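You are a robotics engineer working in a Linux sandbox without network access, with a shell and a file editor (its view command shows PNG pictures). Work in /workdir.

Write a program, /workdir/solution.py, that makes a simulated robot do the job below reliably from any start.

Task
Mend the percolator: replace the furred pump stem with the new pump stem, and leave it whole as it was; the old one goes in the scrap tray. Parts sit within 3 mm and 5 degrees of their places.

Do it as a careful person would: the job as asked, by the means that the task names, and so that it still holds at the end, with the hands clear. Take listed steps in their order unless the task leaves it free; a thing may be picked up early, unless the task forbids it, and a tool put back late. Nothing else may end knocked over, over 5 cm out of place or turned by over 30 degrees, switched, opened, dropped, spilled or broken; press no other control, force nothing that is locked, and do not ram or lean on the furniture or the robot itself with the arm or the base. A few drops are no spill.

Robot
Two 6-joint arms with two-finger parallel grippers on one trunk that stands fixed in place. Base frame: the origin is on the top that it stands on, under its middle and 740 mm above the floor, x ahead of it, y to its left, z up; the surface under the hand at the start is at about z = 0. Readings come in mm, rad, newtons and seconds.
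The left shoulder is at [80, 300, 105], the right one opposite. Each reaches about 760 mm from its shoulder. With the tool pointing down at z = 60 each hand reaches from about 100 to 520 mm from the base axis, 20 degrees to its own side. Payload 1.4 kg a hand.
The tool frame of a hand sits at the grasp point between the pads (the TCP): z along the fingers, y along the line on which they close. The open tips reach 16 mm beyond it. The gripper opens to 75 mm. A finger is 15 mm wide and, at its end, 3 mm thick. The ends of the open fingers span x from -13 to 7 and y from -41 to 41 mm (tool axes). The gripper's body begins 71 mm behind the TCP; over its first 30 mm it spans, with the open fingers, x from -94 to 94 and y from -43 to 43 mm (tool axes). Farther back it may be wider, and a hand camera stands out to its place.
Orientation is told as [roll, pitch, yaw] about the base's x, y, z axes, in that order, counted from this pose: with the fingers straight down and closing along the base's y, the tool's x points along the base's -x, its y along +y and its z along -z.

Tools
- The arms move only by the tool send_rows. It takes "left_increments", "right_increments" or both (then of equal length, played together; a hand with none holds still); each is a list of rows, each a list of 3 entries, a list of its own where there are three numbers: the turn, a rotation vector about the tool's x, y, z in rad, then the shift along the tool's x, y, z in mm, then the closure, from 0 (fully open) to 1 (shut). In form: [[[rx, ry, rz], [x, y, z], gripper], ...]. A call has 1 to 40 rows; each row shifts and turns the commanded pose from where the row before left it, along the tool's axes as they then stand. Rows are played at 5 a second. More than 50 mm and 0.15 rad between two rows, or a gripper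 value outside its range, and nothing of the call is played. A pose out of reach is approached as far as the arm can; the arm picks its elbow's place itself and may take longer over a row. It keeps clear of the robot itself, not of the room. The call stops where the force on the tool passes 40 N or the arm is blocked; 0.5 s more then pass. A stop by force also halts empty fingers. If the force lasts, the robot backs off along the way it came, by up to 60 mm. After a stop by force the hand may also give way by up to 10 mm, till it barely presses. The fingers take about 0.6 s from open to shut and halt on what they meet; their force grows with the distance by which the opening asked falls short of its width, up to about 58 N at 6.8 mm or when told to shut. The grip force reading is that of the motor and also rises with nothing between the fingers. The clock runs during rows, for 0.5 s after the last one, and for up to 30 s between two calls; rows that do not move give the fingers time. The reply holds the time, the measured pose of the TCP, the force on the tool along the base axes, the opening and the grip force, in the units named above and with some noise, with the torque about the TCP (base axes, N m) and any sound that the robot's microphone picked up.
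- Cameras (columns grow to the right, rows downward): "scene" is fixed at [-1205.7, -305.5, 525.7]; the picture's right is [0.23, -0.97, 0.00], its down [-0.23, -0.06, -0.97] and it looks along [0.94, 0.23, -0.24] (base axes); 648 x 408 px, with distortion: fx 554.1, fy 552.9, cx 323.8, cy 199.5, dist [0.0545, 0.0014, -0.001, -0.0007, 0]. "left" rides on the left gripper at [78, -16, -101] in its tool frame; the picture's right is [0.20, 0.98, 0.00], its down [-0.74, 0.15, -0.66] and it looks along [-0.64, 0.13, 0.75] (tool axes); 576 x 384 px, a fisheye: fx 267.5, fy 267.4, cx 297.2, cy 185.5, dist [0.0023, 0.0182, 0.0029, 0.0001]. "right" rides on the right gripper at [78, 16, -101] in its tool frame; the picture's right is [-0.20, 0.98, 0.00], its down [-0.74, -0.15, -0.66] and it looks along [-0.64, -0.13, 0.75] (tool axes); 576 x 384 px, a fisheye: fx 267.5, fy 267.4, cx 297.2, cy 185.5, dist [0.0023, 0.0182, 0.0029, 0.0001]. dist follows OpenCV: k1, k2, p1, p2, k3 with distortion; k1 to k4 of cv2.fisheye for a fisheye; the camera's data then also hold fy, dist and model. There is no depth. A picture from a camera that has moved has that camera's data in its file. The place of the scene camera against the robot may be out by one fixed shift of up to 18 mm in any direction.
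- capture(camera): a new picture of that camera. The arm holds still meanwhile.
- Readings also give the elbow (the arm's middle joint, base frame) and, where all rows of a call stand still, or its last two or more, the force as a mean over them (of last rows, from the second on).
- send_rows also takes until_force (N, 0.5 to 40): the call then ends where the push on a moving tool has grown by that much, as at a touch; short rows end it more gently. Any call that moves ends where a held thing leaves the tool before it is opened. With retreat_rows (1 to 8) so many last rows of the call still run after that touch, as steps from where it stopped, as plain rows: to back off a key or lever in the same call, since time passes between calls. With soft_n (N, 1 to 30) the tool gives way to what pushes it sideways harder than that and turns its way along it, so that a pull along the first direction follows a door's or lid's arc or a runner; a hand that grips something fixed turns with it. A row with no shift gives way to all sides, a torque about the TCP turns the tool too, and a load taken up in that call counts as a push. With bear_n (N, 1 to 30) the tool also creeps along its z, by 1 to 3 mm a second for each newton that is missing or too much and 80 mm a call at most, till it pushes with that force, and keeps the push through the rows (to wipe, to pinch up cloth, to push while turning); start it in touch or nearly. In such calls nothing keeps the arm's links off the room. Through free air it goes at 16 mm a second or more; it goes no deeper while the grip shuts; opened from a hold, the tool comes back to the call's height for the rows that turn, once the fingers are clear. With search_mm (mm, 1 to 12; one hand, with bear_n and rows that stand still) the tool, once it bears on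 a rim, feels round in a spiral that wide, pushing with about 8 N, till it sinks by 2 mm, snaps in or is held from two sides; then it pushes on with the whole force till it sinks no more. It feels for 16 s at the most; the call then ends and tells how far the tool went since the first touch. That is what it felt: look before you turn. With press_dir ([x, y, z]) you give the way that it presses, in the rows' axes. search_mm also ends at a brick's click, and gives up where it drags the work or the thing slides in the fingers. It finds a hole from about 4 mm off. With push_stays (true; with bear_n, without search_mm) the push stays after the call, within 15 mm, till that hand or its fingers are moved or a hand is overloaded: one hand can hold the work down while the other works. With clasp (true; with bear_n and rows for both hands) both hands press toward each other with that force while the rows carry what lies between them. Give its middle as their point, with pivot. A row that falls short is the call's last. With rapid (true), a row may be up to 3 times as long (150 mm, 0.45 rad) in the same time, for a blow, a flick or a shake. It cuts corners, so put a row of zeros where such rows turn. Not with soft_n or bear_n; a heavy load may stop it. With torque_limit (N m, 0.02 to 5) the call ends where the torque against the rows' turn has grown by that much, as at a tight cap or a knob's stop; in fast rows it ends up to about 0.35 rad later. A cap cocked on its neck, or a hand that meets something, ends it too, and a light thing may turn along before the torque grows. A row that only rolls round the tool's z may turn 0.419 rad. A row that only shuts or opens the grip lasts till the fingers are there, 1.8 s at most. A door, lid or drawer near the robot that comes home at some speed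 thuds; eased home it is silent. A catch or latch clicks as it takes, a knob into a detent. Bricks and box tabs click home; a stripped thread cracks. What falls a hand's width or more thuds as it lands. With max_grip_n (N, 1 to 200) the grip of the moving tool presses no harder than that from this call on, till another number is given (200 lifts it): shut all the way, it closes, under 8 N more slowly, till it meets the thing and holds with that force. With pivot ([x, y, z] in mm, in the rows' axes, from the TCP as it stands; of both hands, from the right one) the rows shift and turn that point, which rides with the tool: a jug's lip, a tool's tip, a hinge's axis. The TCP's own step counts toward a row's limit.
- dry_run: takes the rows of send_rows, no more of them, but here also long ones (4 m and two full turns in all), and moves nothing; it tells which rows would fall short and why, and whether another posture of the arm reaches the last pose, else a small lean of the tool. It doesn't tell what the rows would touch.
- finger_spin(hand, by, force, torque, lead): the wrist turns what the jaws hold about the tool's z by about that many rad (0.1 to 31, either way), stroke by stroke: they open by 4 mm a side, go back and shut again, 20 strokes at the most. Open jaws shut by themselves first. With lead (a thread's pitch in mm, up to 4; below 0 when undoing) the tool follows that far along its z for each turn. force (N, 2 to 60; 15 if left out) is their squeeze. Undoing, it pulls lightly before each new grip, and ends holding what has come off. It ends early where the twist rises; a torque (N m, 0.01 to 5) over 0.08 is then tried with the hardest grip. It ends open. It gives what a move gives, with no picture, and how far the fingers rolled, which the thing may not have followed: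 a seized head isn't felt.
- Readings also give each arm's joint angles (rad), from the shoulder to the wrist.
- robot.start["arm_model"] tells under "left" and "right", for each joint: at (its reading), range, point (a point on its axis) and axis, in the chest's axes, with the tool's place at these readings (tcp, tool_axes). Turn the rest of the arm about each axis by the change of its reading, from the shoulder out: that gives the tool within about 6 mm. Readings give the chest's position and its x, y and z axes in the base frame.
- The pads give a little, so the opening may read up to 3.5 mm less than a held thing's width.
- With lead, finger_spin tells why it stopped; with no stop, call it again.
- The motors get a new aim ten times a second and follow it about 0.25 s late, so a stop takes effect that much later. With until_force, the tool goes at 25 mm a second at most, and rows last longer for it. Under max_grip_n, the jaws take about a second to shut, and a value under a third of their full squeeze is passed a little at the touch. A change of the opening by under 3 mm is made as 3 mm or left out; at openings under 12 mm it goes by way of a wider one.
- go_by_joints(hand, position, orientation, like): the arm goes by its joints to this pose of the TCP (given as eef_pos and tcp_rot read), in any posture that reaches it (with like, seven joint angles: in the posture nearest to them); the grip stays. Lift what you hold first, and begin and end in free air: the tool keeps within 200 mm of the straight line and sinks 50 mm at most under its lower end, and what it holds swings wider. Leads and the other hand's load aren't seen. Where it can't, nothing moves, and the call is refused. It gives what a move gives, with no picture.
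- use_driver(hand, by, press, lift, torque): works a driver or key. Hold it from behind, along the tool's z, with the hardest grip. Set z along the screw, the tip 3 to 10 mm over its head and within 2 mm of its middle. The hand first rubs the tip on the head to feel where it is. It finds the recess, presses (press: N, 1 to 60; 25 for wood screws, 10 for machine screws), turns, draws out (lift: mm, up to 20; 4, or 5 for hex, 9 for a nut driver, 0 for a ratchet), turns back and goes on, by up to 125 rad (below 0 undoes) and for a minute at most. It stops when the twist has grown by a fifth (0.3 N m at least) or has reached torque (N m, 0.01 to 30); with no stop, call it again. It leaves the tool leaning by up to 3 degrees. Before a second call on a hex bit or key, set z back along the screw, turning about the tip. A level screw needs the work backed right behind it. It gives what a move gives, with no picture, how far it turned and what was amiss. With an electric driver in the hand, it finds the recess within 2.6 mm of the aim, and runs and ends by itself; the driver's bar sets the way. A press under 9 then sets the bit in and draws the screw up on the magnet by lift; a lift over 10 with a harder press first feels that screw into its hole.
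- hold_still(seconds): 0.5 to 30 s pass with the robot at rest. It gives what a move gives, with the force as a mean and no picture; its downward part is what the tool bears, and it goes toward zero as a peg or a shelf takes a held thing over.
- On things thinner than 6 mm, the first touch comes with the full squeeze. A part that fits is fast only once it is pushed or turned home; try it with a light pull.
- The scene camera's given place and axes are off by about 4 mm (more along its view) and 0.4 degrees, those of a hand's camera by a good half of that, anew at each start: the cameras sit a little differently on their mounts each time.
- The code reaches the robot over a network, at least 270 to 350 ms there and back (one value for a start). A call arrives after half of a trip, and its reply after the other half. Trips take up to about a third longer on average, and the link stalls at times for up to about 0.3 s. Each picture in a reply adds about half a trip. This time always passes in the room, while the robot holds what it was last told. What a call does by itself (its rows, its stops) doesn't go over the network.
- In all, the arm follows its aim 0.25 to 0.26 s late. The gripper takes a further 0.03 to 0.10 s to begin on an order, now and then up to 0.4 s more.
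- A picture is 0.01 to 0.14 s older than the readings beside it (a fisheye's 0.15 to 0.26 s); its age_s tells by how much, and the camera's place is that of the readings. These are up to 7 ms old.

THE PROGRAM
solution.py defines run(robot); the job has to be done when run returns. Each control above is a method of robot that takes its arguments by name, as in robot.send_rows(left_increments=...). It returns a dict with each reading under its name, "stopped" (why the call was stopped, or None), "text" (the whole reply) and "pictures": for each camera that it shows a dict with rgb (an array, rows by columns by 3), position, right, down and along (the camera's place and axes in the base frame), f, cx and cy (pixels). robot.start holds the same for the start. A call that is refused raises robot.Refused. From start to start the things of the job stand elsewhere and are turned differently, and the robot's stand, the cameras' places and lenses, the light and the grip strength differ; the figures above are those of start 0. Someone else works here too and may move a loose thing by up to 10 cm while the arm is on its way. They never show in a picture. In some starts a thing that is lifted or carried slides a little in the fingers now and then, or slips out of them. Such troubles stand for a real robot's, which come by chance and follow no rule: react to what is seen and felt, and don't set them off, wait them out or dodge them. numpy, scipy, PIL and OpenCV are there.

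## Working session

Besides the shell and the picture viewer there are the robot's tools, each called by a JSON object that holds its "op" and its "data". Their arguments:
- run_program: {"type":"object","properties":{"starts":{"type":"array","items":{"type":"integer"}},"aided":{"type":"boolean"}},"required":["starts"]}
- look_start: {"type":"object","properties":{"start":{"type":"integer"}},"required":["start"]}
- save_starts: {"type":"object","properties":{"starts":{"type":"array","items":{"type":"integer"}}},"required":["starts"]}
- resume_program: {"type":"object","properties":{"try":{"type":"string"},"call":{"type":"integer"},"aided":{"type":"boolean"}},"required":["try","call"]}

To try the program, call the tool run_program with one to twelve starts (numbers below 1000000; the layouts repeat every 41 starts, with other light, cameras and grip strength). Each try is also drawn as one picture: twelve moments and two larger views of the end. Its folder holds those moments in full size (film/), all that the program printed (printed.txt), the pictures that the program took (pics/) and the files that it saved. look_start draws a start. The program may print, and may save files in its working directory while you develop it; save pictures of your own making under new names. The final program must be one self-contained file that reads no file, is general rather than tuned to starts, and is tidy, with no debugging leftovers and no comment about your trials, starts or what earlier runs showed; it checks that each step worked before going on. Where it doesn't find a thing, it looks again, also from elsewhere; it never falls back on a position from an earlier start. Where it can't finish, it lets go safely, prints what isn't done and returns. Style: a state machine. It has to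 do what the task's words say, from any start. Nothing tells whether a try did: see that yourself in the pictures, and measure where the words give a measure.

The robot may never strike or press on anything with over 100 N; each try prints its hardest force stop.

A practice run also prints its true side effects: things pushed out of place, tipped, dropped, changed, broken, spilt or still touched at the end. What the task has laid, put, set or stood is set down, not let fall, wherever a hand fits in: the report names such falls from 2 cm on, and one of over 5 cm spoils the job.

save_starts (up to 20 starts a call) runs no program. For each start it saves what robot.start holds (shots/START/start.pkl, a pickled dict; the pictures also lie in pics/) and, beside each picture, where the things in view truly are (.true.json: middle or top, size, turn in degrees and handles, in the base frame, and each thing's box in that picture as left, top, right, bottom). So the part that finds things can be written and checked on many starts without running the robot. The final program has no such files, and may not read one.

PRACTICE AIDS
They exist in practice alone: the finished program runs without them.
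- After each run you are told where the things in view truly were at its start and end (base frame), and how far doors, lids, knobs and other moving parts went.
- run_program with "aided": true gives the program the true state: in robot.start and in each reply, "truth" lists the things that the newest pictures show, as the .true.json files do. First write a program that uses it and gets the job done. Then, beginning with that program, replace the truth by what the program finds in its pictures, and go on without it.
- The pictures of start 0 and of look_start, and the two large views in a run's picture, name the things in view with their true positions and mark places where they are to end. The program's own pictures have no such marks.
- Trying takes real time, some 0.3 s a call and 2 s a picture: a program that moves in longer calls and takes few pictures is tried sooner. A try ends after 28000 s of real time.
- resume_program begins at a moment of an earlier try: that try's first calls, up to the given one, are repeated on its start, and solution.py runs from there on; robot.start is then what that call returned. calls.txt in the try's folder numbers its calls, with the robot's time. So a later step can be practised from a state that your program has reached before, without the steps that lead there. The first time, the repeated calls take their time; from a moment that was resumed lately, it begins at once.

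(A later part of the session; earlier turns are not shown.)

```bash
cd /workdir && cat src/25_shapes.py src/26_parts.py
```

```text
class Shape:
    """A turned part: its outline of (radius, height) corners, and which of its edges show in pictures."""

    def __init__(self, outline, rings, sides=()):
        self.outline = np.array(outline, float)
        self.rings, self.sides = np.array(rings, float), np.array(sides, float).reshape(-1, 4)
        self.radius, self.height = self.outline.max(axis=0)

    def edges(self, eye):
        """Points and directions of the edges, as seen from eye (all in the part's frame)."""
        points, directions = [], []
        for r, z in self.rings:
            angles = np.linspace(0, 2 * np.pi, int(14 + 1.3 * r), endpoint=False) + bearing(eye)
            points.append(np.stack([r * np.cos(angles), r * np.sin(angles), np.full(len(angles), z)], axis=1))
            directions.append(np.stack([-np.sin(angles), np.cos(angles), 0 * angles], axis=1))
        for r0, z0, r1, z1 in self.sides:
            r, z = np.linspace((r0, z0), (r1, z1), int(min(z1 - z0, 70) / 3) + 2).T
            slope = (r1 - r0) / (z1 - z0)
            cosine = (r0 + slope * (eye[2] - z0)) / max(np.hypot(eye[0], eye[1]), 1e-6)
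            for side in (-1, 1) if abs(cosine) < 1 else ():
                out = heading(bearing(eye) + side * np.arccos(cosine))
                points.append(r[:, None] * out + z[:, None] * UP)
                directions.append(np.tile(unit(slope * out + UP), (len(r), 1)))
        return np.concatenate(points), np.concatenate(directions)

    def hides(self, points, eye):
        """Which of the points this shape hides from the eye (all in the part's frame)."""
        sight = eye - points
        (r0, z0), (r1, z1) = self.outline[:-1].T, self.outline[1:].T
        r0, r1, z1 = r0 - 0.15, r1 - 0.15, np.where(np.abs(z1 - z0) < 0.01, z0 - 0.01, z1)
        slope = (r1 - r0) / (z1 - z0)
        r, rise = r0 + slope * (points[:, 2:] - z0), slope * sight[:, 2:]
        a = np.sum(sight[:, :2] ** 2, axis=1, keepdims=True) - rise ** 2
        b = np.sum(sight[:, :2] * points[:, :2], axis=1, keepdims=True) - rise * r
        c = np.sum(points[:, :2] ** 2, axis=1, keepdims=True) - r ** 2
        square = b * b - a * c
        share = (np.array([-1, 1])[:, None, None] * np.sqrt(np.abs(square)) - b) / a
        along = (points[:, 2:] + share * sight[:, 2:] - z0) / (z1 - z0)
        hit = (square > 0) & (along >= 0) & (along <= 1) & (share < 1)
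        return np.any(hit & (share * np.linalg.norm(sight, axis=1, keepdims=True) > 1.5), axis=(0, 2))


def upright(place):
    return Pose(place, np.eye(3))


def visible_edges(shape, pose, picture, screens):
    """Edge points and directions in the part's frame that no (shape, pose) of screens hides."""
    points, directions = shape.edges(pose.to_local(picture.camera.p))
    world = pose.to_world(points)
    shown = sample(picture.usable, picture.project(world)) > 0.99
    for screen, place in [(shape, pose), *screens]:
        shown[shown] = ~screen.hides(place.to_local(world[shown]), place.to_local(picture.camera.p))
    return points[shown], directions[shown]


def in_picture(picture, points, directions):
    """Pixels of edge points, and the unit normals of the edges there."""
    pixels = picture.project(points)
    along = unit(picture.project(points + 0.5 * directions) - pixels)
    return pixels, along[..., ::-1] * [-1, 1]


def edge_strength(picture, pixels, normals):
    """How much more the colour changes across these edges than along them, and whether they are in view."""
    xx, xy, yy, usable = np.moveaxis(sample(picture.slopes, pixels), -1, 0)
    nx, ny = normals[..., 0], normals[..., 1]
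    across = np.maximum(nx * nx * xx + 2 * nx * ny * xy + ny * ny * yy, 0)
    return np.maximum(np.sqrt(across) - np.sqrt(np.maximum(xx + yy - across, 0)), 0), usable > 0.99


def likeness(shape, poses, pictures, screens=(), thin=1):
    """How well the pictures show the shape at each of these poses, which lie close together."""
    places, axes = np.array([t.p for t in poses]), np.array([t.R for t in poses])
    total, count = np.zeros((2, len(poses)))
    for picture in pictures:
        points, directions = visible_edges(shape, poses[len(poses) // 2], picture, screens)
        if len(points):
            strength, usable = edge_strength(picture, *in_picture(
                picture, places[:, None] + points[::thin] @ axes.transpose(0, 2, 1),
                directions[::thin] @ axes.transpose(0, 2, 1)))
            total += np.sum(usable * strength / (strength + 4), axis=1)
            count += usable.sum(axis=1)
    return total / (count + 10)


def match_edges(shape, pose, picture, screens, reach):
    """Edge points in the part's frame, with the pixels and normals of the picture's edges nearest to them."""
    points, directions = visible_edges(shape, pose, picture, screens)
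    pixels, normals = in_picture(picture, pose.to_world(points), directions @ pose.R.T)
    offsets = np.arange(-reach - 0.5, reach + 0.6, 0.5)
    if not len(points):
        return points, pixels, normals, np.zeros(0)
    strength, usable = edge_strength(picture, pixels[:, None] + offsets[:, None] * normals[:, None], normals[:, None])
    inner = strength[:, 1:-1]
    peaks = (inner >= strength[:, :-2]) & (inner > strength[:, 2:]) & usable[:, :-2] & usable[:, 2:]
    worth = peaks * inner / (inner + 4) * np.exp(-0.5 * (offsets[1:-1] / reach) ** 2)
    rows, best = np.arange(len(points)), worth.argmax(axis=1)
    before, peak, after = (strength[rows, best + i] for i in range(3))
    offset = offsets[best + 1] + 0.25 * (after - before) / np.maximum(2 * peak - before - after, 1e-6)
    weight = np.where(worth[rows, best] > 0, peak / (peak + 4), 0) * (peak > 1.2)
    return points, pixels + np.where(weight > 0, offset, 0)[:, None] * normals, normals, weight


def fit_shape(shape, guess, pictures, screens=(), spread=(5, 5, 3, 0.002, 0.002), reaches=(3, 2, 1.5, 1.5), prior=None):
    """The pose near guess at which the shape's edges fit the pictures, and the share of them that do.

    spread tells how far the place (mm) and the lean (rad) may well be from prior, or else from guess.
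    """
    prior = prior or guess

    def pose_of(x):
        return Pose(prior.p + x[:3], turn([x[3], x[4], 0]) @ prior.R)

    def residuals(x):
        pose = pose_of(x)
        return np.concatenate([np.sum((picture.project(pose.to_world(points)) - pixels) * normals, axis=1) * weight
                               for picture, (points, pixels, normals, weight) in zip(pictures, matches)])[:, None]

    x = np.concatenate([guess.p - prior.p, np.cross(prior.R[:, 2], guess.R[:, 2])[:2]])
    for reach in reaches:
        matches = [match_edges(shape, pose_of(x), picture, screens, reach) for picture in pictures]
        x = robust_fit(residuals, x, 0, spread, 0.25 * reach, 3)
    weights = np.concatenate([match[3] for match in matches])
    fitting = (weights > 0) & (np.abs(residuals(x)[:, 0]) < weights)
    return pose_of(x), float(fitting.sum() / (len(weights) + 5))


def span(reach, step):
    """Values from -reach to reach, with 0 in the middle."""
    count = int(round(reach / step))
    return step * np.arange(-count, count + 1)


def best_fit(shape, poses, pictures, screens, spread, prior, tries=4):
    """Fits the shape from the likeliest few of these poses; returns the best pose and its share of fitting edges."""
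    scores = likeness(shape, poses, pictures, screens, thin=2)
    marks = np.array([np.concatenate([pose.p, 40 * pose.R[:, 2]]) for pose in poses])
    fits = []
    for _ in range(tries):
        best = int(np.argmax(scores))
        fits.append(fit_shape(shape, poses[best], pictures, screens, spread, prior=prior))
        scores[np.linalg.norm(marks - marks[best], axis=1) < 2.0] = -1
    return max(fits, key=lambda fit: likeness(shape, [fit[0]], pictures, screens)[0])


def fit_standing(shape, guess, pictures, screens=(), across=6.0, height=4.0, lean=0.003):
    """Fits a shape that stands within so many mm of guess."""
    poses = [guess.shifted([x, y, z]) for x in span(across, 1.0) for y in span(across, 1.0) for z in span(height, 1.3)]
    return best_fit(shape, poses, pictures, screens, (across, across, max(height / 2, 0.05), lean, lean), guess)


def fit_held(shape, guess, picture, pivot):
    """Fits a shape that may have slid between the fingers and turned about the point pivot."""
    x_axis, y_axis, z_axis = picture.tool.R.T
    turned = [Pose(pivot, turn(y_axis * angle)) * guess.shifted(-pivot) for angle in span(0.21, 0.03)]
    poses = [pose.shifted(x * x_axis + z * z_axis) for pose in turned for x in span(4, 1.0) for z in span(6, 1.0)]
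    return best_fit(shape, poses, [picture], (), (4, 4, 4, 0.05, 0.05), guess, tries=6)
POT = Shape(outline=[(0, 0), (58, 0), (53.4, 125), (50.3, 125), (54, 4), (0, 4)],
            rings=[(53.4, 124.3), (50.4, 125)])
LID = Shape(outline=[(0, 0), (49, 0), (49, 6), (54, 6), (54, 7), (35, 15), (14, 20), (14.5, 40), (11, 46), (0, 47)],
            rings=[(54, 7), (11.1, 45.3)], sides=[(14.4, 22, 14.6, 38)])
SPREADER = Shape(outline=[(0, 0), (44, 0), (44, 2), (10.4, 6), (10.4, 15), (0, 15)],
                 rings=[(44, 2), (10.25, 14.75), (3.9, 14.7)], sides=[(10.25, 8, 10.25, 14)])
BASKET = Shape(outline=[(0, 0), (43.5, 0), (43.5, 39), (42.5, 40), (40.7, 40), (40.7, 2.7), (6.8, 2.7), (6.8, 39.5), (0, 39.8)],
               rings=[(43.5, 39.2), (40.45, 39.8), (6.9, 39.5), (3.8, 39.8), (43.5, 1), (40.5, 2.7)],
               sides=[(6.8, 8, 6.8, 38), (43.5, 4, 43.5, 37)])
STEM = Shape(outline=[(0, 0), (30, 0), (30, 2.5), (18, 9), (3.3, 13), (3.3, 53), (8, 53), (8, 55), (3.3, 55),
                      (3.3, 137), (0, 137)],
             rings=[(30.1, 2.5), (8, 53.7), (3.2, 137)], sides=[(3.3, 15, 3.3, 50), (3.3, 73, 3.3, 135)])
SPRING = Shape(outline=[(0, 0), (6.8, 0), (6.8, 16), (0, 16)], rings=[(6.5, 15.5)], sides=[(7, 1, 7, 15)])
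```

```bash
cd /workdir && cat src/30_arm.py src/40_room.py harness.py build.py
```

```text
class Arm:
    """One arm with its camera. Poses are true ones, save those named read."""

    def __init__(self, robot, side):
        self.robot, self.side = robot, side
        start = robot.start
        chest = Pose(start["chest position"], orthonormal(np.transpose(start["chest axes"])))
        self.chain = Chain(start["arm_model"][side], chest)
        self.base = self.chain.base
        self.inward = -np.sign(self.base[1])
        self.take_readings(start)
        self.first_q = self.q
        self.read_mount = self.read_pose.inverse() * Picture(start["pictures"][side]).read_pose
        self.mount = self.read_mount
        self.command = self.read_pose
        self.lag = np.zeros(3)
        self.aim = self.pose
        self.closure = 0.0

    def take_readings(self, reply):
        def reading(name):
            return np.array(reply[f"{self.side}_{name}"], float)
        self.read_pose = Pose(reading("eef_pos"),
                              Rotation.from_euler("xyz", reading("tcp_rot")).as_matrix() @ FINGERS_DOWN)
        self.q = reading("joint angles")[Chain.JOINTS]
        self.force = reading("contact_force")
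        self.width, self.squeeze = float(reading("width")), float(reading("grip_force"))

    @property
    def pose(self):
        return self.chain.true_pose(self.read_pose, self.q)

    def spot(self, angle, radius, z):
        """A point so many degrees inward from straight ahead of the arm's base."""
        return at_height(self.base + radius * heading(self.inward * np.radians(angle)), z)

    def outward(self, point):
        return bearing(point - self.base)

    def look(self):
        picture = Picture(self.robot.capture(camera=self.side)["pictures"][self.side])
        picture.q, picture.arm = self.q, self
        self.locate(picture)
        picture.mask_own_hand(self.width)
        return picture

    def locate(self, picture):
        picture.tool = self.chain.true_pose(picture.read_pose * self.read_mount.inverse(), picture.q)
        picture.camera = picture.tool * self.mount

    def commands_for(self, poses):
        p, R, _, _ = self.chain.frames(self.chain.solve(poses)[0])
        return [Pose(place + self.lag, axes) for place, axes in zip(p, R)]

    def rows_for(self, commands):
        steps = [a.inverse() * b for a, b in zip([self.command] + commands, commands)]
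        return [[turn_of(step.R).tolist(), step.p.tolist(), self.closure] for step in steps]

    def play(self, commands, **options):
        """Sends one call of rows and keeps track of the commanded pose."""
        reply = self.robot.send_rows(**{f"{self.side}_increments": self.rows_for(commands)}, **options)
        self.take_readings(reply)
        first, last = self.command, commands[-1]
        if "on the row's line" in reply["text"]:
            way = unit(last.p - first.p)
            self.command = Pose(first.p + way * np.dot(self.read_pose.p - first.p, way), last.R)
        elif reply["stopped"] or "out of reach" in reply["text"] or "now the measured" in reply["text"]:
            self.command, self.lag = self.read_pose, np.zeros(3)
        else:
            self.command = last
        return reply

    def move(self, *goals, step=25.0, **options):
        """Goes through the goals on straight lines. Returns the last reply."""
        commands = [self.command]
        for command in self.commands_for(in_steps([self.aim, *goals], step)):
            commands += in_steps([commands[-1], command], 45.0, 0.14)
        for i in range(1, len(commands), 40):
            reply = self.play(commands[i:i + 40], **options)
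            if reply["stopped"]:
                break
        self.aim = goals[-1] if self.command is commands[-1] else self.pose
        return reply

    def settle(self, tolerance=0.6, tries=3):
        """Takes out what the soft joints leave of the way to the aim."""
        for _ in range(tries):
            miss = self.aim.p - self.pose.p
            if length(miss) < tolerance or length(miss) > 15:
                break
            self.lag = self.lag + miss
            self.move(self.aim)
        return length(self.aim.p - self.pose.p)

    def grip(self, opening, force=None):
        """Opens to so many mm, or with 0 shuts with that force."""
        self.closure = 1 - opening / 75
        options = {} if force is None else {"max_grip_n": force}
        return self.play([self.command] * (2 if force is None else 4), **options)


def in_steps(poses, step, angle=0.1):
    """The poses after the first, with more between them where they lie far apart."""
    result = []
    for a, b in zip(poses, poses[1:]):
        count = int(max(1, np.ceil(length(b.p - a.p) / step), np.ceil(a.angle_to(b) / angle)))
        result += [a.towards(b, i / count) for i in range(1, count)] + [b]
    return result
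class Trouble(Exception):
    """A step didn't come off."""


def surface_points(profile, spacing=6.0):
    """Points on the surface that a line of (radius, height) corners sweeps round the z axis."""
    points = []
    for a, b in zip(profile, profile[1:]):
        for r, z in np.linspace(a, b, int(np.hypot(b[0] - a[0], b[1] - a[1]) / spacing) + 2):
            angles = np.linspace(0, 2 * np.pi, int(2 * np.pi * r / spacing) + 1, endpoint=False)
            points.append(np.stack([r * np.cos(angles), r * np.sin(angles), np.full(len(angles), z)], axis=1))
    return np.concatenate(points)


def arm_balls(arm, q, width):
    """Middles (for each row of joint angles) and radii of balls that cover an arm, the fingers first."""
    p, R, joints, _ = arm.chain.frames(q)
    fingers = [FINGER_BALLS * [1, side, 1, 1] + [0, side * width / 2, 0, 0] for side in (-1, 1)]
    hand = np.concatenate(fingers + [HAND_BALLS])
    shares = np.linspace(0, 1, 7)[:, None]
    links = [joints[:, j, None] + shares * (joints[:, j + 1] - joints[:, j])[:, None] for j in (1, 2)]
    middles = np.concatenate([p[:, None] + hand[:, :3] @ R.transpose(0, 2, 1), joints[:, 4:5], *links], axis=1)
    return middles + arm.chain.shift, np.concatenate([hand[:, 3], np.full(15, 38.0)])


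class Space:
    """Tells how freely an arm, and what it holds, passes between the things round it."""

    WIDE = 25.0  # mm of clearance that need no bettering

    def __init__(self, arm, other, points, width=None, held=None, near=None):
        """points are obstacles; near are those that the fingers and the held thing may touch."""
        self.arm, self.held = arm, held
        self.width = arm.width if width is None else width
        self.far_tree = cKDTree(points)
        self.near_tree = None if near is None else cKDTree(near)
        middles, self.other_radii = arm_balls(other, other.q + other.chain.slack(other.q), other.width)
        self.other_middles = middles[0]

    def margins(self, poses):
        """The clearance in mm and the room of the joints in rad at each pose."""
        chain = self.arm.chain
        q, room = chain.solve(poses)
        middles, radii = arm_balls(self.arm, q + chain.slack(q), self.width)
        body = np.arange(len(radii)) >= 2 * len(FINGER_BALLS)
        clear = self.gaps(self.far_tree, middles, radii)
        clear = np.minimum(clear, (middles[:, body, 2] - radii[body]).min(axis=1))
        if self.near_tree is not None:
            clear = np.minimum(clear, self.gaps(self.near_tree, middles[:, body], radii[body]))
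        else:
            clear = np.minimum(clear, (middles[..., 2] - radii).min(axis=1))
        camera = 2 * len(FINGER_BALLS) + len(HAND_BALLS) - 1
        own = np.linalg.norm(middles[:, camera, None] - middles[:, -14:], axis=2).min(axis=1) - radii[camera] - 38
        clear = np.minimum(clear, own + 10)
        if self.held is not None:
            points = np.array([pose.to_world(self.held) for pose in poses])
            clear = np.minimum(clear, self.gaps(self.far_tree, points, np.zeros(len(self.held))))
            if self.near_tree is None:
                clear = np.minimum(clear, points[..., 2].min(axis=1))
            middles = np.concatenate([middles, points[:, ::4]], axis=1)
            radii = np.concatenate([radii, np.full(len(self.held[::4]), 5.0)])
        apart = np.linalg.norm(middles[:, :, None] - self.other_middles, axis=3) - radii[:, None] - self.other_radii
        return np.minimum(clear, apart.min(axis=(1, 2)) - 10), room

    @staticmethod
    def gaps(tree, middles, radii):
        return (np.minimum(tree.query(middles, distance_upper_bound=80)[0], 80) - radii).min(axis=1)

    def ease(self, choices):
        """For each list of poses, the least clearance, lessened where a joint is near its end."""
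        clear, room = self.margins([pose for poses in choices for pose in poses])
        ease = np.minimum(np.minimum(clear, self.WIDE), np.where(room > 0.03, room * 150, -50))
        return np.array([part.min() for part in np.split(ease, np.cumsum([len(c) for c in choices])[:-1])])

    def arc(self, a, b):
        """Poses from a to b, swinging round the arm's base."""
        base = self.arm.base
        angles = [self.arm.outward(a.p), self.arm.outward(b.p)]
        ends = [Pose(turn([0, 0, -angle]) @ (end.p - base), turn([0, 0, -angle]) @ end.R)
                for angle, end in zip(angles, (a, b))]
        way = length(ends[1].p - ends[0].p) + abs(angles[1] - angles[0]) * max(ends[0].p[0], ends[1].p[0])
        count = int(max(1, np.ceil(way / 22), np.ceil(a.angle_to(b) / 0.1)))
        return [Pose(base, turn([0, 0, angles[0] + share * (angles[1] - angles[0])])) * ends[0].towards(ends[1], share)
                for share in np.arange(1, count) / count] + [b]

    def detours(self, start, goal):
        """Corners of ways from start to goal."""
        yield [goal]
        lowest = max(start.p[2], goal.p[2])
        for z in [lowest] + [z for z in range(80, 380, 30) if z > lowest + 10]:
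            tops = [Pose(at_height(end.p, z), end.R) for end in (start, goal)]
            yield [*tops, goal]
            yield [Pose(at_height(start.p, z), goal.R if self.held is None else start.R), goal]
            for radius in (190, 250, 320, 400):
                moved = []
                for top in tops:
                    angle = self.arm.outward(top.p)
                    swing = bearing(-top.R[:, 0] * [1, 1, 0] + top.R[:, 2] * [1, 1, 0])
                    axes = pointing(angle, max(20, z / 8)) if self.held is None else turn([0, 0, angle - swing]) @ top.R
                    moved.append(Pose(at_height(self.arm.base + radius * heading(angle), z), axes))
                yield [*moved, goal]
                yield [tops[0], *moved, tops[1], goal]
                yield [tops[0].towards(start, 0.6), *moved, tops[1].towards(goal, 0.6), goal]

    def route(self, start, goal):
        """Poses along the shortest way that is clear, or else along the clearest."""
        def way_length(corners):
            return sum(length(b.p - a.p) + 40 * a.angle_to(b) for a, b in zip([start] + corners, corners))

        at_ends = np.minimum(self.margins([start, goal])[0], self.WIDE) - 2
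        best, best_lack = None, np.inf
        for corners in sorted(self.detours(start, goal), key=way_length):
            poses = [pose for a, b in zip([start] + corners, corners) for pose in self.arc(a, b)]
            clear, room = self.margins(poses)
            places = np.array([pose.p for pose in poses])
            from_ends = np.linalg.norm(places[:, None] - [start.p, goal.p], axis=2)
            wanted = np.minimum((at_ends + 0.15 * from_ends).min(axis=1), self.WIDE - 3)
            lack = np.max(wanted - clear)
            if room.min() > 0.02 and np.all(clear > np.minimum(wanted, 6)) and lack < best_lack:
                best, best_lack = poses, lack
                if lack <= 0:
                    break
        if best is None:
            raise Trouble(f"the {self.arm.side} arm has no clear way")
        return best
"""dev only: logging wrapper, picture dumps, checkpoints"""
import pickle,copyreg,os,time,numpy as np,json
import core
from core import *
np.set_printoptions(suppress=True,linewidth=200,precision=1)
def _state(self):
    return {k:v for k,v in self.__dict__.items() if k not in('tones','slopes','hues','edges')}
Picture.__getstate__=_state
class Wrap:
    def __init__(s,robot): s.bind(robot); s.n=0; s.T={}; s.t=0; s.upd(robot.start)
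    def bind(s,robot): s.r=robot; s.start=robot.start; s.Refused=robot.Refused; s.f=open('log.txt','a',buffering=1)
    def __getstate__(s): return {'n':s.n,'T':s.T,'t':s.t}
    def __setstate__(s,d): s.__dict__.update(d)
    def log(s,*a): print(*a,file=s.f)
    def upd(s,r):
        for t in r.get('truth') or []: s.T[t['name']]=t
    def truth(s,key):
        t=[t for n,t in s.T.items() if key in n][0]
        return t
    def base(s,key):
        t=s.truth(key); return np.array([t['centre'][0],t['centre'][1],t['foot_top_z'][0]])
    def pt(s):
        s.log('   T',' | '.join('%s %s %s t%s'%(n.split()[0][:5]+n.split()[-1][:4],t['centre'][:2],t['foot_top_z'],t['tilt']) for n,t in s.T.items() if 'centre' in t and not any(k in n for k in('leaflet','can'))))
    def call(s,name,**kw):
        r=getattr(s.r,name)(**kw); s.n+=1; s.upd(r)
        if name in('capture',): s.log(s.n,'capture',kw['camera']); return r
        if name=='dry_run': s.log(s.n,'dry',r['text'][:300].replace('\n',' / ')); return r
        extra=[l for l in r['text'].split('\n') if not l.startswith(('left_','right_','chest','time_s','stops so far','left joints','right joints'))]
        s.t=r['time_s']
        for h in('left','right'):
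            if h+'_increments' in kw or kw.get('hand')==h:
                s.log(s.n,name[:4],h[0],len(kw.get(h+'_increments',[])),{k:v for k,v in kw.items() if 'incr' not in k} or '','t',r['time_s'],r[h+'_eef_pos'],'F',r[h+'_contact_force'],'w',r[h+'_width'],r[h+'_grip_force'],*[e[:200] for e in extra])
        return r
    def __getattr__(s,name):
        if name in('send_rows','capture','dry_run','hold_still','go_by_joints'): return lambda **kw: s.call(name,**kw)
def dump(p,name):
    d=_state(p).copy(); a=d.pop('arm'); d['side']=a.side; d['width']=a.width; d['T']=dict(a.robot.T); d['usable']=d['usable'].astype(np.uint8)
    os.makedirs('p',exist_ok=True); pickle.dump(d,open(f'p/{name}.pkl','wb'))
def load(path):
    d=pickle.load(open(path,'rb')); p=Picture.__new__(Picture); p.__dict__.update(d); p.usable=p.usable.astype(np.float32); return p
def save(W,obj,name): pickle.dump((W,obj),open(f'ck_{name}.pkl','wb')); W.log('CHECKPOINT',name,'call',W.n)
def restore(robot,path):
    W,obj=pickle.load(open(path,'rb')); W.bind(robot); return W,obj
import glob,sys
def source():
    return '\n\n'.join(open(f).read() for f in sorted(glob.glob('/workdir/src/*.py')))
def make(out='/workdir/core.py'): open(out,'w').write(source())
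if __name__=='__main__': make(*sys.argv[1:])
```

```bash
cd /workdir && cat exp1.py exp2.py exp4.py
```

```text
from harness import *
import fit,cam
SURVEY=[(0,270,230,25,0,0),(-40,220,210,15,0,0),(-10,200,205,15,0,-25),(20,260,260,35,-25,20),(30,200,205,15,0,0),(45,270,235,25,25,-25),
        (55,200,280,40,0,0),(60,190,205,15,0,25),(85,180,205,15,0,0),(35,280,225,22,0,0)]
def survey(a):
    a.move(Pose(at_height(a.pose.p,165)-[25,0,0],pointing(0,15)),Pose(a.spot(0,270,230),pointing(0,25)))
    P=[]
    for ang,r,z,pitch,sw,roll in SURVEY:
        p=a.spot(ang,r,z); a.move(Pose(p,pointing(a.outward(p)+a.inward*np.radians(sw),pitch,a.inward*roll)),step=35); P.append(a.look())
    a.mount,e,n=calibrate(a.chain,a.read_mount,P)
    a.robot.log('cal',a.side,e,n,np.degrees(a.chain.offsets),a.chain.shift,a.mount.p-a.read_mount.p)
    for p in P: a.locate(p)
    lid=a.robot.base('lid'); X=[]
    for p in P:
        u=p.project(at_height(lid,126))
        if not(60<u[0]<510 and 30<u[1]<250): continue
        C=cam.Cam(dict(a.robot.start['pictures'][a.side],rgb=p.rgb));C.p=p.camera.p;C.R=p.camera.R
        x,q=fit.fit_rings(C,np.r_[lid[:2],126,0,0],[(54,0)],ws=(10,6,4,2.5,2),tiltw=300)
        if q[0]>.5: X.append(x[:3]-at_height(lid,126))
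    a.robot.log('lid',np.array(X))
    if X: a.chain.shift=a.chain.shift-np.median(X,0)
    for i,p in enumerate(P): a.locate(p); dump(p,f's{a.side[0]}{i}')
    a.aim=a.pose
    park(a)
def park(a): p=a.spot(-10,220,220); a.move(Pose(p,pointing(a.outward(p),22)))
def P_(a,p,pitch,dyaw=0): return Pose(p,pointing(a.outward(np.array(p))+np.radians(dyaw),pitch))
def snap(a,name): p=a.look(); dump(p,name); a.robot.pt(); return p
def settle(a):
    for i in range(3):
        a.robot.log('   miss',a.aim.p-a.pose.p,'lag',a.lag,'ang %.2f'%np.degrees(a.aim.angle_to(a.pose)))
        if a.settle(0.5,1)<0.5: break
    a.robot.log('   miss',a.aim.p-a.pose.p,'lag',a.lag)
def pick(a,name,point,pitch,along,opening,force,up=35):
    g=P_(a,point,pitch); g=g.shifted(-along*g.R[:,2])
    a.move(Pose(at_height(g.p-60*heading(a.outward(point)),max(215,g.p[2]+60)),g.R)); snap(a,name+'_far')
    a.closure=1-opening/75
    a.move(Pose(at_height(g.p,max(g.p[2]+up+10,0)),g.R)); a.move(g.shifted([0,0,up])); settle(a); snap(a,name+'_hover')
    a.move(g,step=10); settle(a); snap(a,name+'_at'); a.grip(0,force); snap(a,name+'_grip')
    return g
def put(a,name,g,base_z,spot,pitch,H):
    off=g.p-np.array([0,0,0])
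    t=P_(a,at_height(spot,g.p[2]-base_z),pitch)
    a.move(Pose(at_height(a.aim.p,H),a.aim.R),step=15); snap(a,name+'_held')
    a.move(Pose(at_height(t.p,H),t.R),t.shifted([0,0,10])); snap(a,name+'_over')
    a.move(t.shifted([0,0,-8]),step=3,until_force=4); a.robot.log('   touch dz',a.pose.p[2]-t.p[2])
    a.grip(50); a.move(a.aim.shifted([0,0,40])); snap(a,name+'_put')
    a.closure=0; a.move(Pose(at_height(a.aim.p,max(a.aim.p[2],120)),t.R)); snap(a,name+'_put2')
    a.move(Pose(at_height(a.aim.p,215),t.R))
def run(robot):
    W=Wrap(robot); L,R=Arm(W,'left'),Arm(W,'right')
    survey(R); survey(L); save(W,(L,R),'cal')
    pot=at_height(W.base('lid'),0); yaw=np.radians(W.truth('percolator pot')['yaw'])
    W.dry_run(left_increments=[[[0,0,0],[0,0,0],0]]); W.log('cmd',L.command.p)
    h=Pose(pot+96*heading(yaw)+[0,0,100],pointing(yaw+np.pi,25))
    R.closure=0.3
    R.move(Pose(at_height(h.p-70*heading(yaw+np.pi),190),h.R)); snap(R,'h_far')
    R.move(h.shifted(-50*h.R[:,2])); snap(R,'h_hover'); R.move(h,step=10); settle(R); snap(R,'h_at'); R.grip(0,30)
    g=pick(L,'lid',pot+[0,0,154],25,0,60,30,30)
    L.move(g.shifted([0,0,14]),step=2); snap(R,'h_popped')
    R.grip(50); R.move(h.shifted(-70*h.R[:,2])); 
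    side=Pose(at_height(pot+170*heading(yaw),200),pointing(yaw+np.pi,35)); R.move(side); snap(R,'side0')
    put(L,'lid',g,119,L.spot(-45,250,0),25,225); snap(R,'side1')
    g=pick(L,'spr',pot+[0,0,125],27,12,45,20)
    L.move(g.shifted([0,0,35]),step=8); snap(R,'side2')
    put(L,'spr',g,115,L.spot(-15,250,0),27,215); snap(R,'side3'); save(W,(L,R),'spr')
    g=pick(L,'bas',pot+[0,0,110],22,10,36,25,45)
    L.move(g.shifted([0,0,80]),step=8); snap(R,'side4')
    put(L,'bas',g,75,L.spot(-5,360,0),22,225); snap(R,'side5'); save(W,(L,R),'bas')
    g=pick(L,'old',pot+[0,0,133],30,6,36,30)
    L.move(g.shifted([0,0,135]),step=8); snap(R,'side6')
    put(L,'old',g,4,L.spot(65,270,0),30,275); snap(R,'side7'); save(W,(L,R),'old')
    for i,(back,z,pitch) in enumerate([(0,200,18),(-40,165,0),(-50,200,12),(60,215,25)]):
        p=pot-back*heading(L.outward(pot)); L.move(P_(L,at_height(p,z),pitch)); snap(L,'empty%d'%i)
    L.move(P_(L,at_height(L.aim.p,215),25)); save(W,(L,R),'empty')
from exp1 import *
POTP=[(58,0),(54,125),(49,125)]
def cloud(W,skip=()):
    P=[surface_points([(52,0),(52,100),(25,110),(25,300)])]
    for n,t in W.T.items():
        if 'centre' not in t or any(k in n for k in skip+('leaflet','perc scrap')): continue
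        c=np.array([*t['centre'][:2],t['foot_top_z'][0]]); r=t['size'][1]/2; h=t['size'][2]
        if 'percolator pot' in n:
            d=heading(np.radians(t['yaw'])); c=c-6*d; P.append(surface_points(POTP)+c)
            P.append(surface_points([(8,40),(8,118)])+c+98*d); P+= [surface_points([(8,102),(8,118)])+c+k*d for k in(60,70,80,90,-60,-70,-80,-90)]
        elif 'stem' in n: P.append(surface_points([(30,0),(7,14),(7,70),(4,71),(4,137)])+c)
        elif 'lid' in n: P.append(surface_points([(54,0),(54,8),(15,24),(15,47),(0,47)])+c)
        else: P.append(surface_points([(r,0),(r,h),(0,h)])+c)
    return np.concatenate(P)
def go(a,o,goal,held=None,skip=(),width=None):
    poses=Space(a,o,cloud(a.robot,skip),width=width,held=held).route(a.aim,goal); a.move(*poses)
    if length(a.pose.p-goal.p)>12: raise Trouble('not arrived')
def settle(a,n=4):
    M=[]
    for i in range(n):
        miss=a.aim.p-a.pose.p; M.append(miss)
        if length(miss)<0.5 or length(miss)>8: break
        a.lag=a.lag+miss*(0.9 if i==0 else 0.6); a.move(a.aim)
    a.robot.log('   miss',*M,a.aim.p-a.pose.p,'lag',a.lag,'ang %.2f'%np.degrees(a.aim.angle_to(a.pose)))
def pick(a,o,name,point,pitch,along,opening,force,up=35):
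    g=P_(a,point,pitch); g=g.shifted(-along*g.R[:,2]); out=heading(a.outward(point))
    go(a,o,Pose(at_height(g.p-40*out,g.p[2]+up+40),g.R)); snap(a,name+'_far')
    a.closure=1-opening/75
    a.move(g.shifted([0,0,up])); settle(a); snap(a,name+'_hover')
    a.move(g,step=8); settle(a,2); snap(a,name+'_at'); a.grip(0,force); snap(a,name+'_grip')
    return g
def put(a,o,name,g,base_z,spot,pitch,H,r,skip):
    t=P_(a,at_height(spot,g.p[2]-base_z),pitch)
    held=g.to_local(surface_points([(0,0),(r,0),(r,15)],12)+at_height(g.p,base_z))
    a.move(Pose(at_height(a.aim.p,H),a.aim.R),step=10); snap(a,name+'_held'); snap(o,name+'_side')
    go(a,o,t.shifted([0,0,12]),held,skip); snap(a,name+'_over')
    a.move(t.shifted([0,0,-8]),step=3,until_force=4); a.robot.log('   touch dz',a.pose.p[2]-t.p[2])
    a.grip(45); a.move(a.aim.shifted([0,0,40])); snap(a,name+'_put')
    a.closure=0; out=heading(a.outward(spot))
    a.move(Pose(a.aim.p+[0,0,40]-30*out,t.R)); snap(a,name+'_put2')
    a.move(Pose(a.aim.p+40*out,P_(a,spot,8 if a.aim.p[2]<170 else 25,25).R)); snap(a,name+'_put3')
def run(robot):
    W,(L,R)=restore(robot,'/workdir/runs/012_start6/ck_cal.pkl')
    pot=at_height(W.base('lid'),0); yaw=np.radians(W.truth('percolator pot')['yaw'])
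    S=Space(R,L,cloud(W,('percolator','spreader','furred')),width=45,near=cloud(W))
    C=[(sw,pi) for sw in range(-75,76,15) for pi in (40,50,60)]
    H=[Pose(pot+98*heading(yaw)+[0,0,85],pointing(yaw+np.pi+np.radians(sw),pi)) for sw,pi in C]
    e=S.ease([[h,h.shifted(-50*h.R[:,2])] for h in H])-[abs(c[0])*.1 for c in C]; h=H[e.argmax()]; W.log('handle',C[e.argmax()],e.max())
    R.closure=0.4
    go(R,L,h.shifted(-60*h.R[:,2])); snap(R,'h_hover'); R.move(h,step=10); settle(R); snap(R,'h_at'); R.grip(0,30); snap(R,'h_grip')
    g=pick(L,R,'lid',pot+[0,0,154],25,0,60,30,30)
    L.move(g.shifted([0,0,16]),step=2); snap(R,'h_popped')
    R.grip(45); R.move(h.shifted(-60*h.R[:,2])); R.closure=0
    d=heading(R.outward(pot)); go(R,L,Pose(at_height(pot-150*d,190),pointing(R.outward(pot),35))); snap(R,'side0')
    put(L,R,'lid',g,119,L.spot(-45,250,0),25,225,54,('lid',))
    g=pick(L,R,'spr',pot+[0,0,125],27,12,45,20)
    put(L,R,'spr',g,115,L.spot(-15,250,0),27,190,44,('spreader',)); save(W,(L,R),'spr')
    g=pick(L,R,'bas',pot+[0,0,108],22,10,36,25,45)
    put(L,R,'bas',g,75,L.spot(-5,370,0),22,205,44,('basket',)); save(W,(L,R),'bas')
    g=pick(L,R,'old',pot+[0,0,130],33,4,36,30)
    put(L,R,'old',g,4,L.spot(70,280,0),33,275,30,('furred','spring')); save(W,(L,R),'old')
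    for i,(back,z,pitch) in enumerate([(0,200,18),(-40,165,5),(-50,200,15),(60,215,25)]):
        p=pot-back*heading(L.outward(pot)); go(L,R,P_(L,at_height(p,z),pitch)); snap(L,'empty%d'%i)
    save(W,(L,R),'empty')
from exp2 import *
def grab(a,o,name,sh,guess,hz,pitch,along,opening,force,up=35,screens=()):
    g=P_(a,guess+[0,0,hz],pitch); g=g.shifted(-along*g.R[:,2])
    go(a,o,g.shifted([0,0,up+10])); a.closure=1-opening/75; a.move(g.shifted([0,0,up])); p=snap(a,name+'_hover')
    e,q=fit_standing(sh,upright(guess),[p],screens); a.robot.log('fit',name,e.p-guess,q)
    g=g.shifted(e.p-guess); a.move(g.shifted([0,0,12]),step=8); settle(a,2); a.move(g,step=6); settle(a,2); a.grip(0,force)
    return a.pose.inverse()*e
def inhand(a,name,sh,G):
    p=snap(a,name); e,q=fit_held(sh,p.tool*G,p,p.tool.to_world([0,0,8])); G2=p.tool.inverse()*e
    a.robot.log('inhand',G2.p,'moved',G2.p-G.p,'lean',e.R[:,2]*57.3,'q %.2f'%q); return G2
def tool_for(a,G,place,R):
    R=turn_between((R@G.R)[:,2],UP)@R
    return Pose(place-R@G.p,R)
def find_tip(a,name,G,pot,R,lift):
    P=[]; side=np.cross(UP,heading(a.outward(pot)))
    for i,s in enumerate((-65,65)):
        a.move(tool_for(a,G,pot+[0,0,lift]+s*side,R)); P.append(snap(a,f'{name}{i}'))
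    return P
def trials(a,name,sh,G,tip,R,offs,depth=12):
    out=heading(a.outward(tip)); side=np.cross(UP,out)
    for k,(u,v) in enumerate(offs):
        t=tool_for(a,G,tip+u*out+v*side,R)
        a.move(t.shifted([0,0,14])); a.move(t.shifted([0,0,5]),step=3); settle(a,4); b=(a.pose*G).p-tip
        r=a.move(t.shifted([0,0,-depth]),step=1.5,until_force=3); c=(a.pose*G).p-tip
        snap(a,f'{name}_t{k}')
        a.robot.log('TRIAL',(u,v),'before %.1f %.1f'%(b@out,b@side),'after %.1f %.1f z %.1f'%(c@out,c@side,c[2]),'STOP' if r['stopped'] else 'in',a.force, a.robot.truth('furred')['centre'],a.robot.truth('furred')['tilt'])
        a.move(Pose(at_height(a.aim.p,t.p[2]+14),a.aim.R),step=4)
        G=inhand(a,f'{name}_h{k}',sh,G)
    return G
def run(robot):
    W,(L,R)=restore(robot,'/workdir/runs/014_start6/ck_bas.pkl')
    G=grab(L,R,'bas',BASKET,W.base('grounds'),32,22,10,36,30)
    L.move(L.aim.shifted([0,0,60])); G=inhand(L,'bas_in',BASKET,G)
    pot=at_height(W.base('percolator pot'),0)-6*heading(np.radians(-62)); Rr=pointing(L.outward(pot),22)
    side=np.cross(UP,heading(L.outward(pot)))
    held=G.to_world(surface_points([(0,0),(44,0),(44,40)],12))
    go(L,R,tool_for(L,G,pot+[0,0,160]+65*side,Rr),held,('basket',))
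    P=find_tip(L,'tip',G,pot,Rr,160)[::-1]
    for ps in ([P[0]],[P[1]],P):
        fits=[]
        e,q=fit_standing(POT,upright(pot),ps,[(BASKET,p.tool*G) for p in ps[:1]])
        s,qs=fit_standing(STEM,e.shifted([0,0,4]),ps,[(POT,e)],4,0)
        W.log('pot',e.p-pot,'%.2f'%q,'stem',s.p-e.p,'%.2f'%qs)
    tip=s.to_world([0,0,137]); save(W,(L,R,G,tip,Rr),'thread')
    trials(L,'bas',BASKET,G,tip,Rr,[(0,0),(0,1.5),(0,-1.5),(1.5,0),(-1.5,0),(0,3),(0,-3),(3,0),(-3,0)])
```

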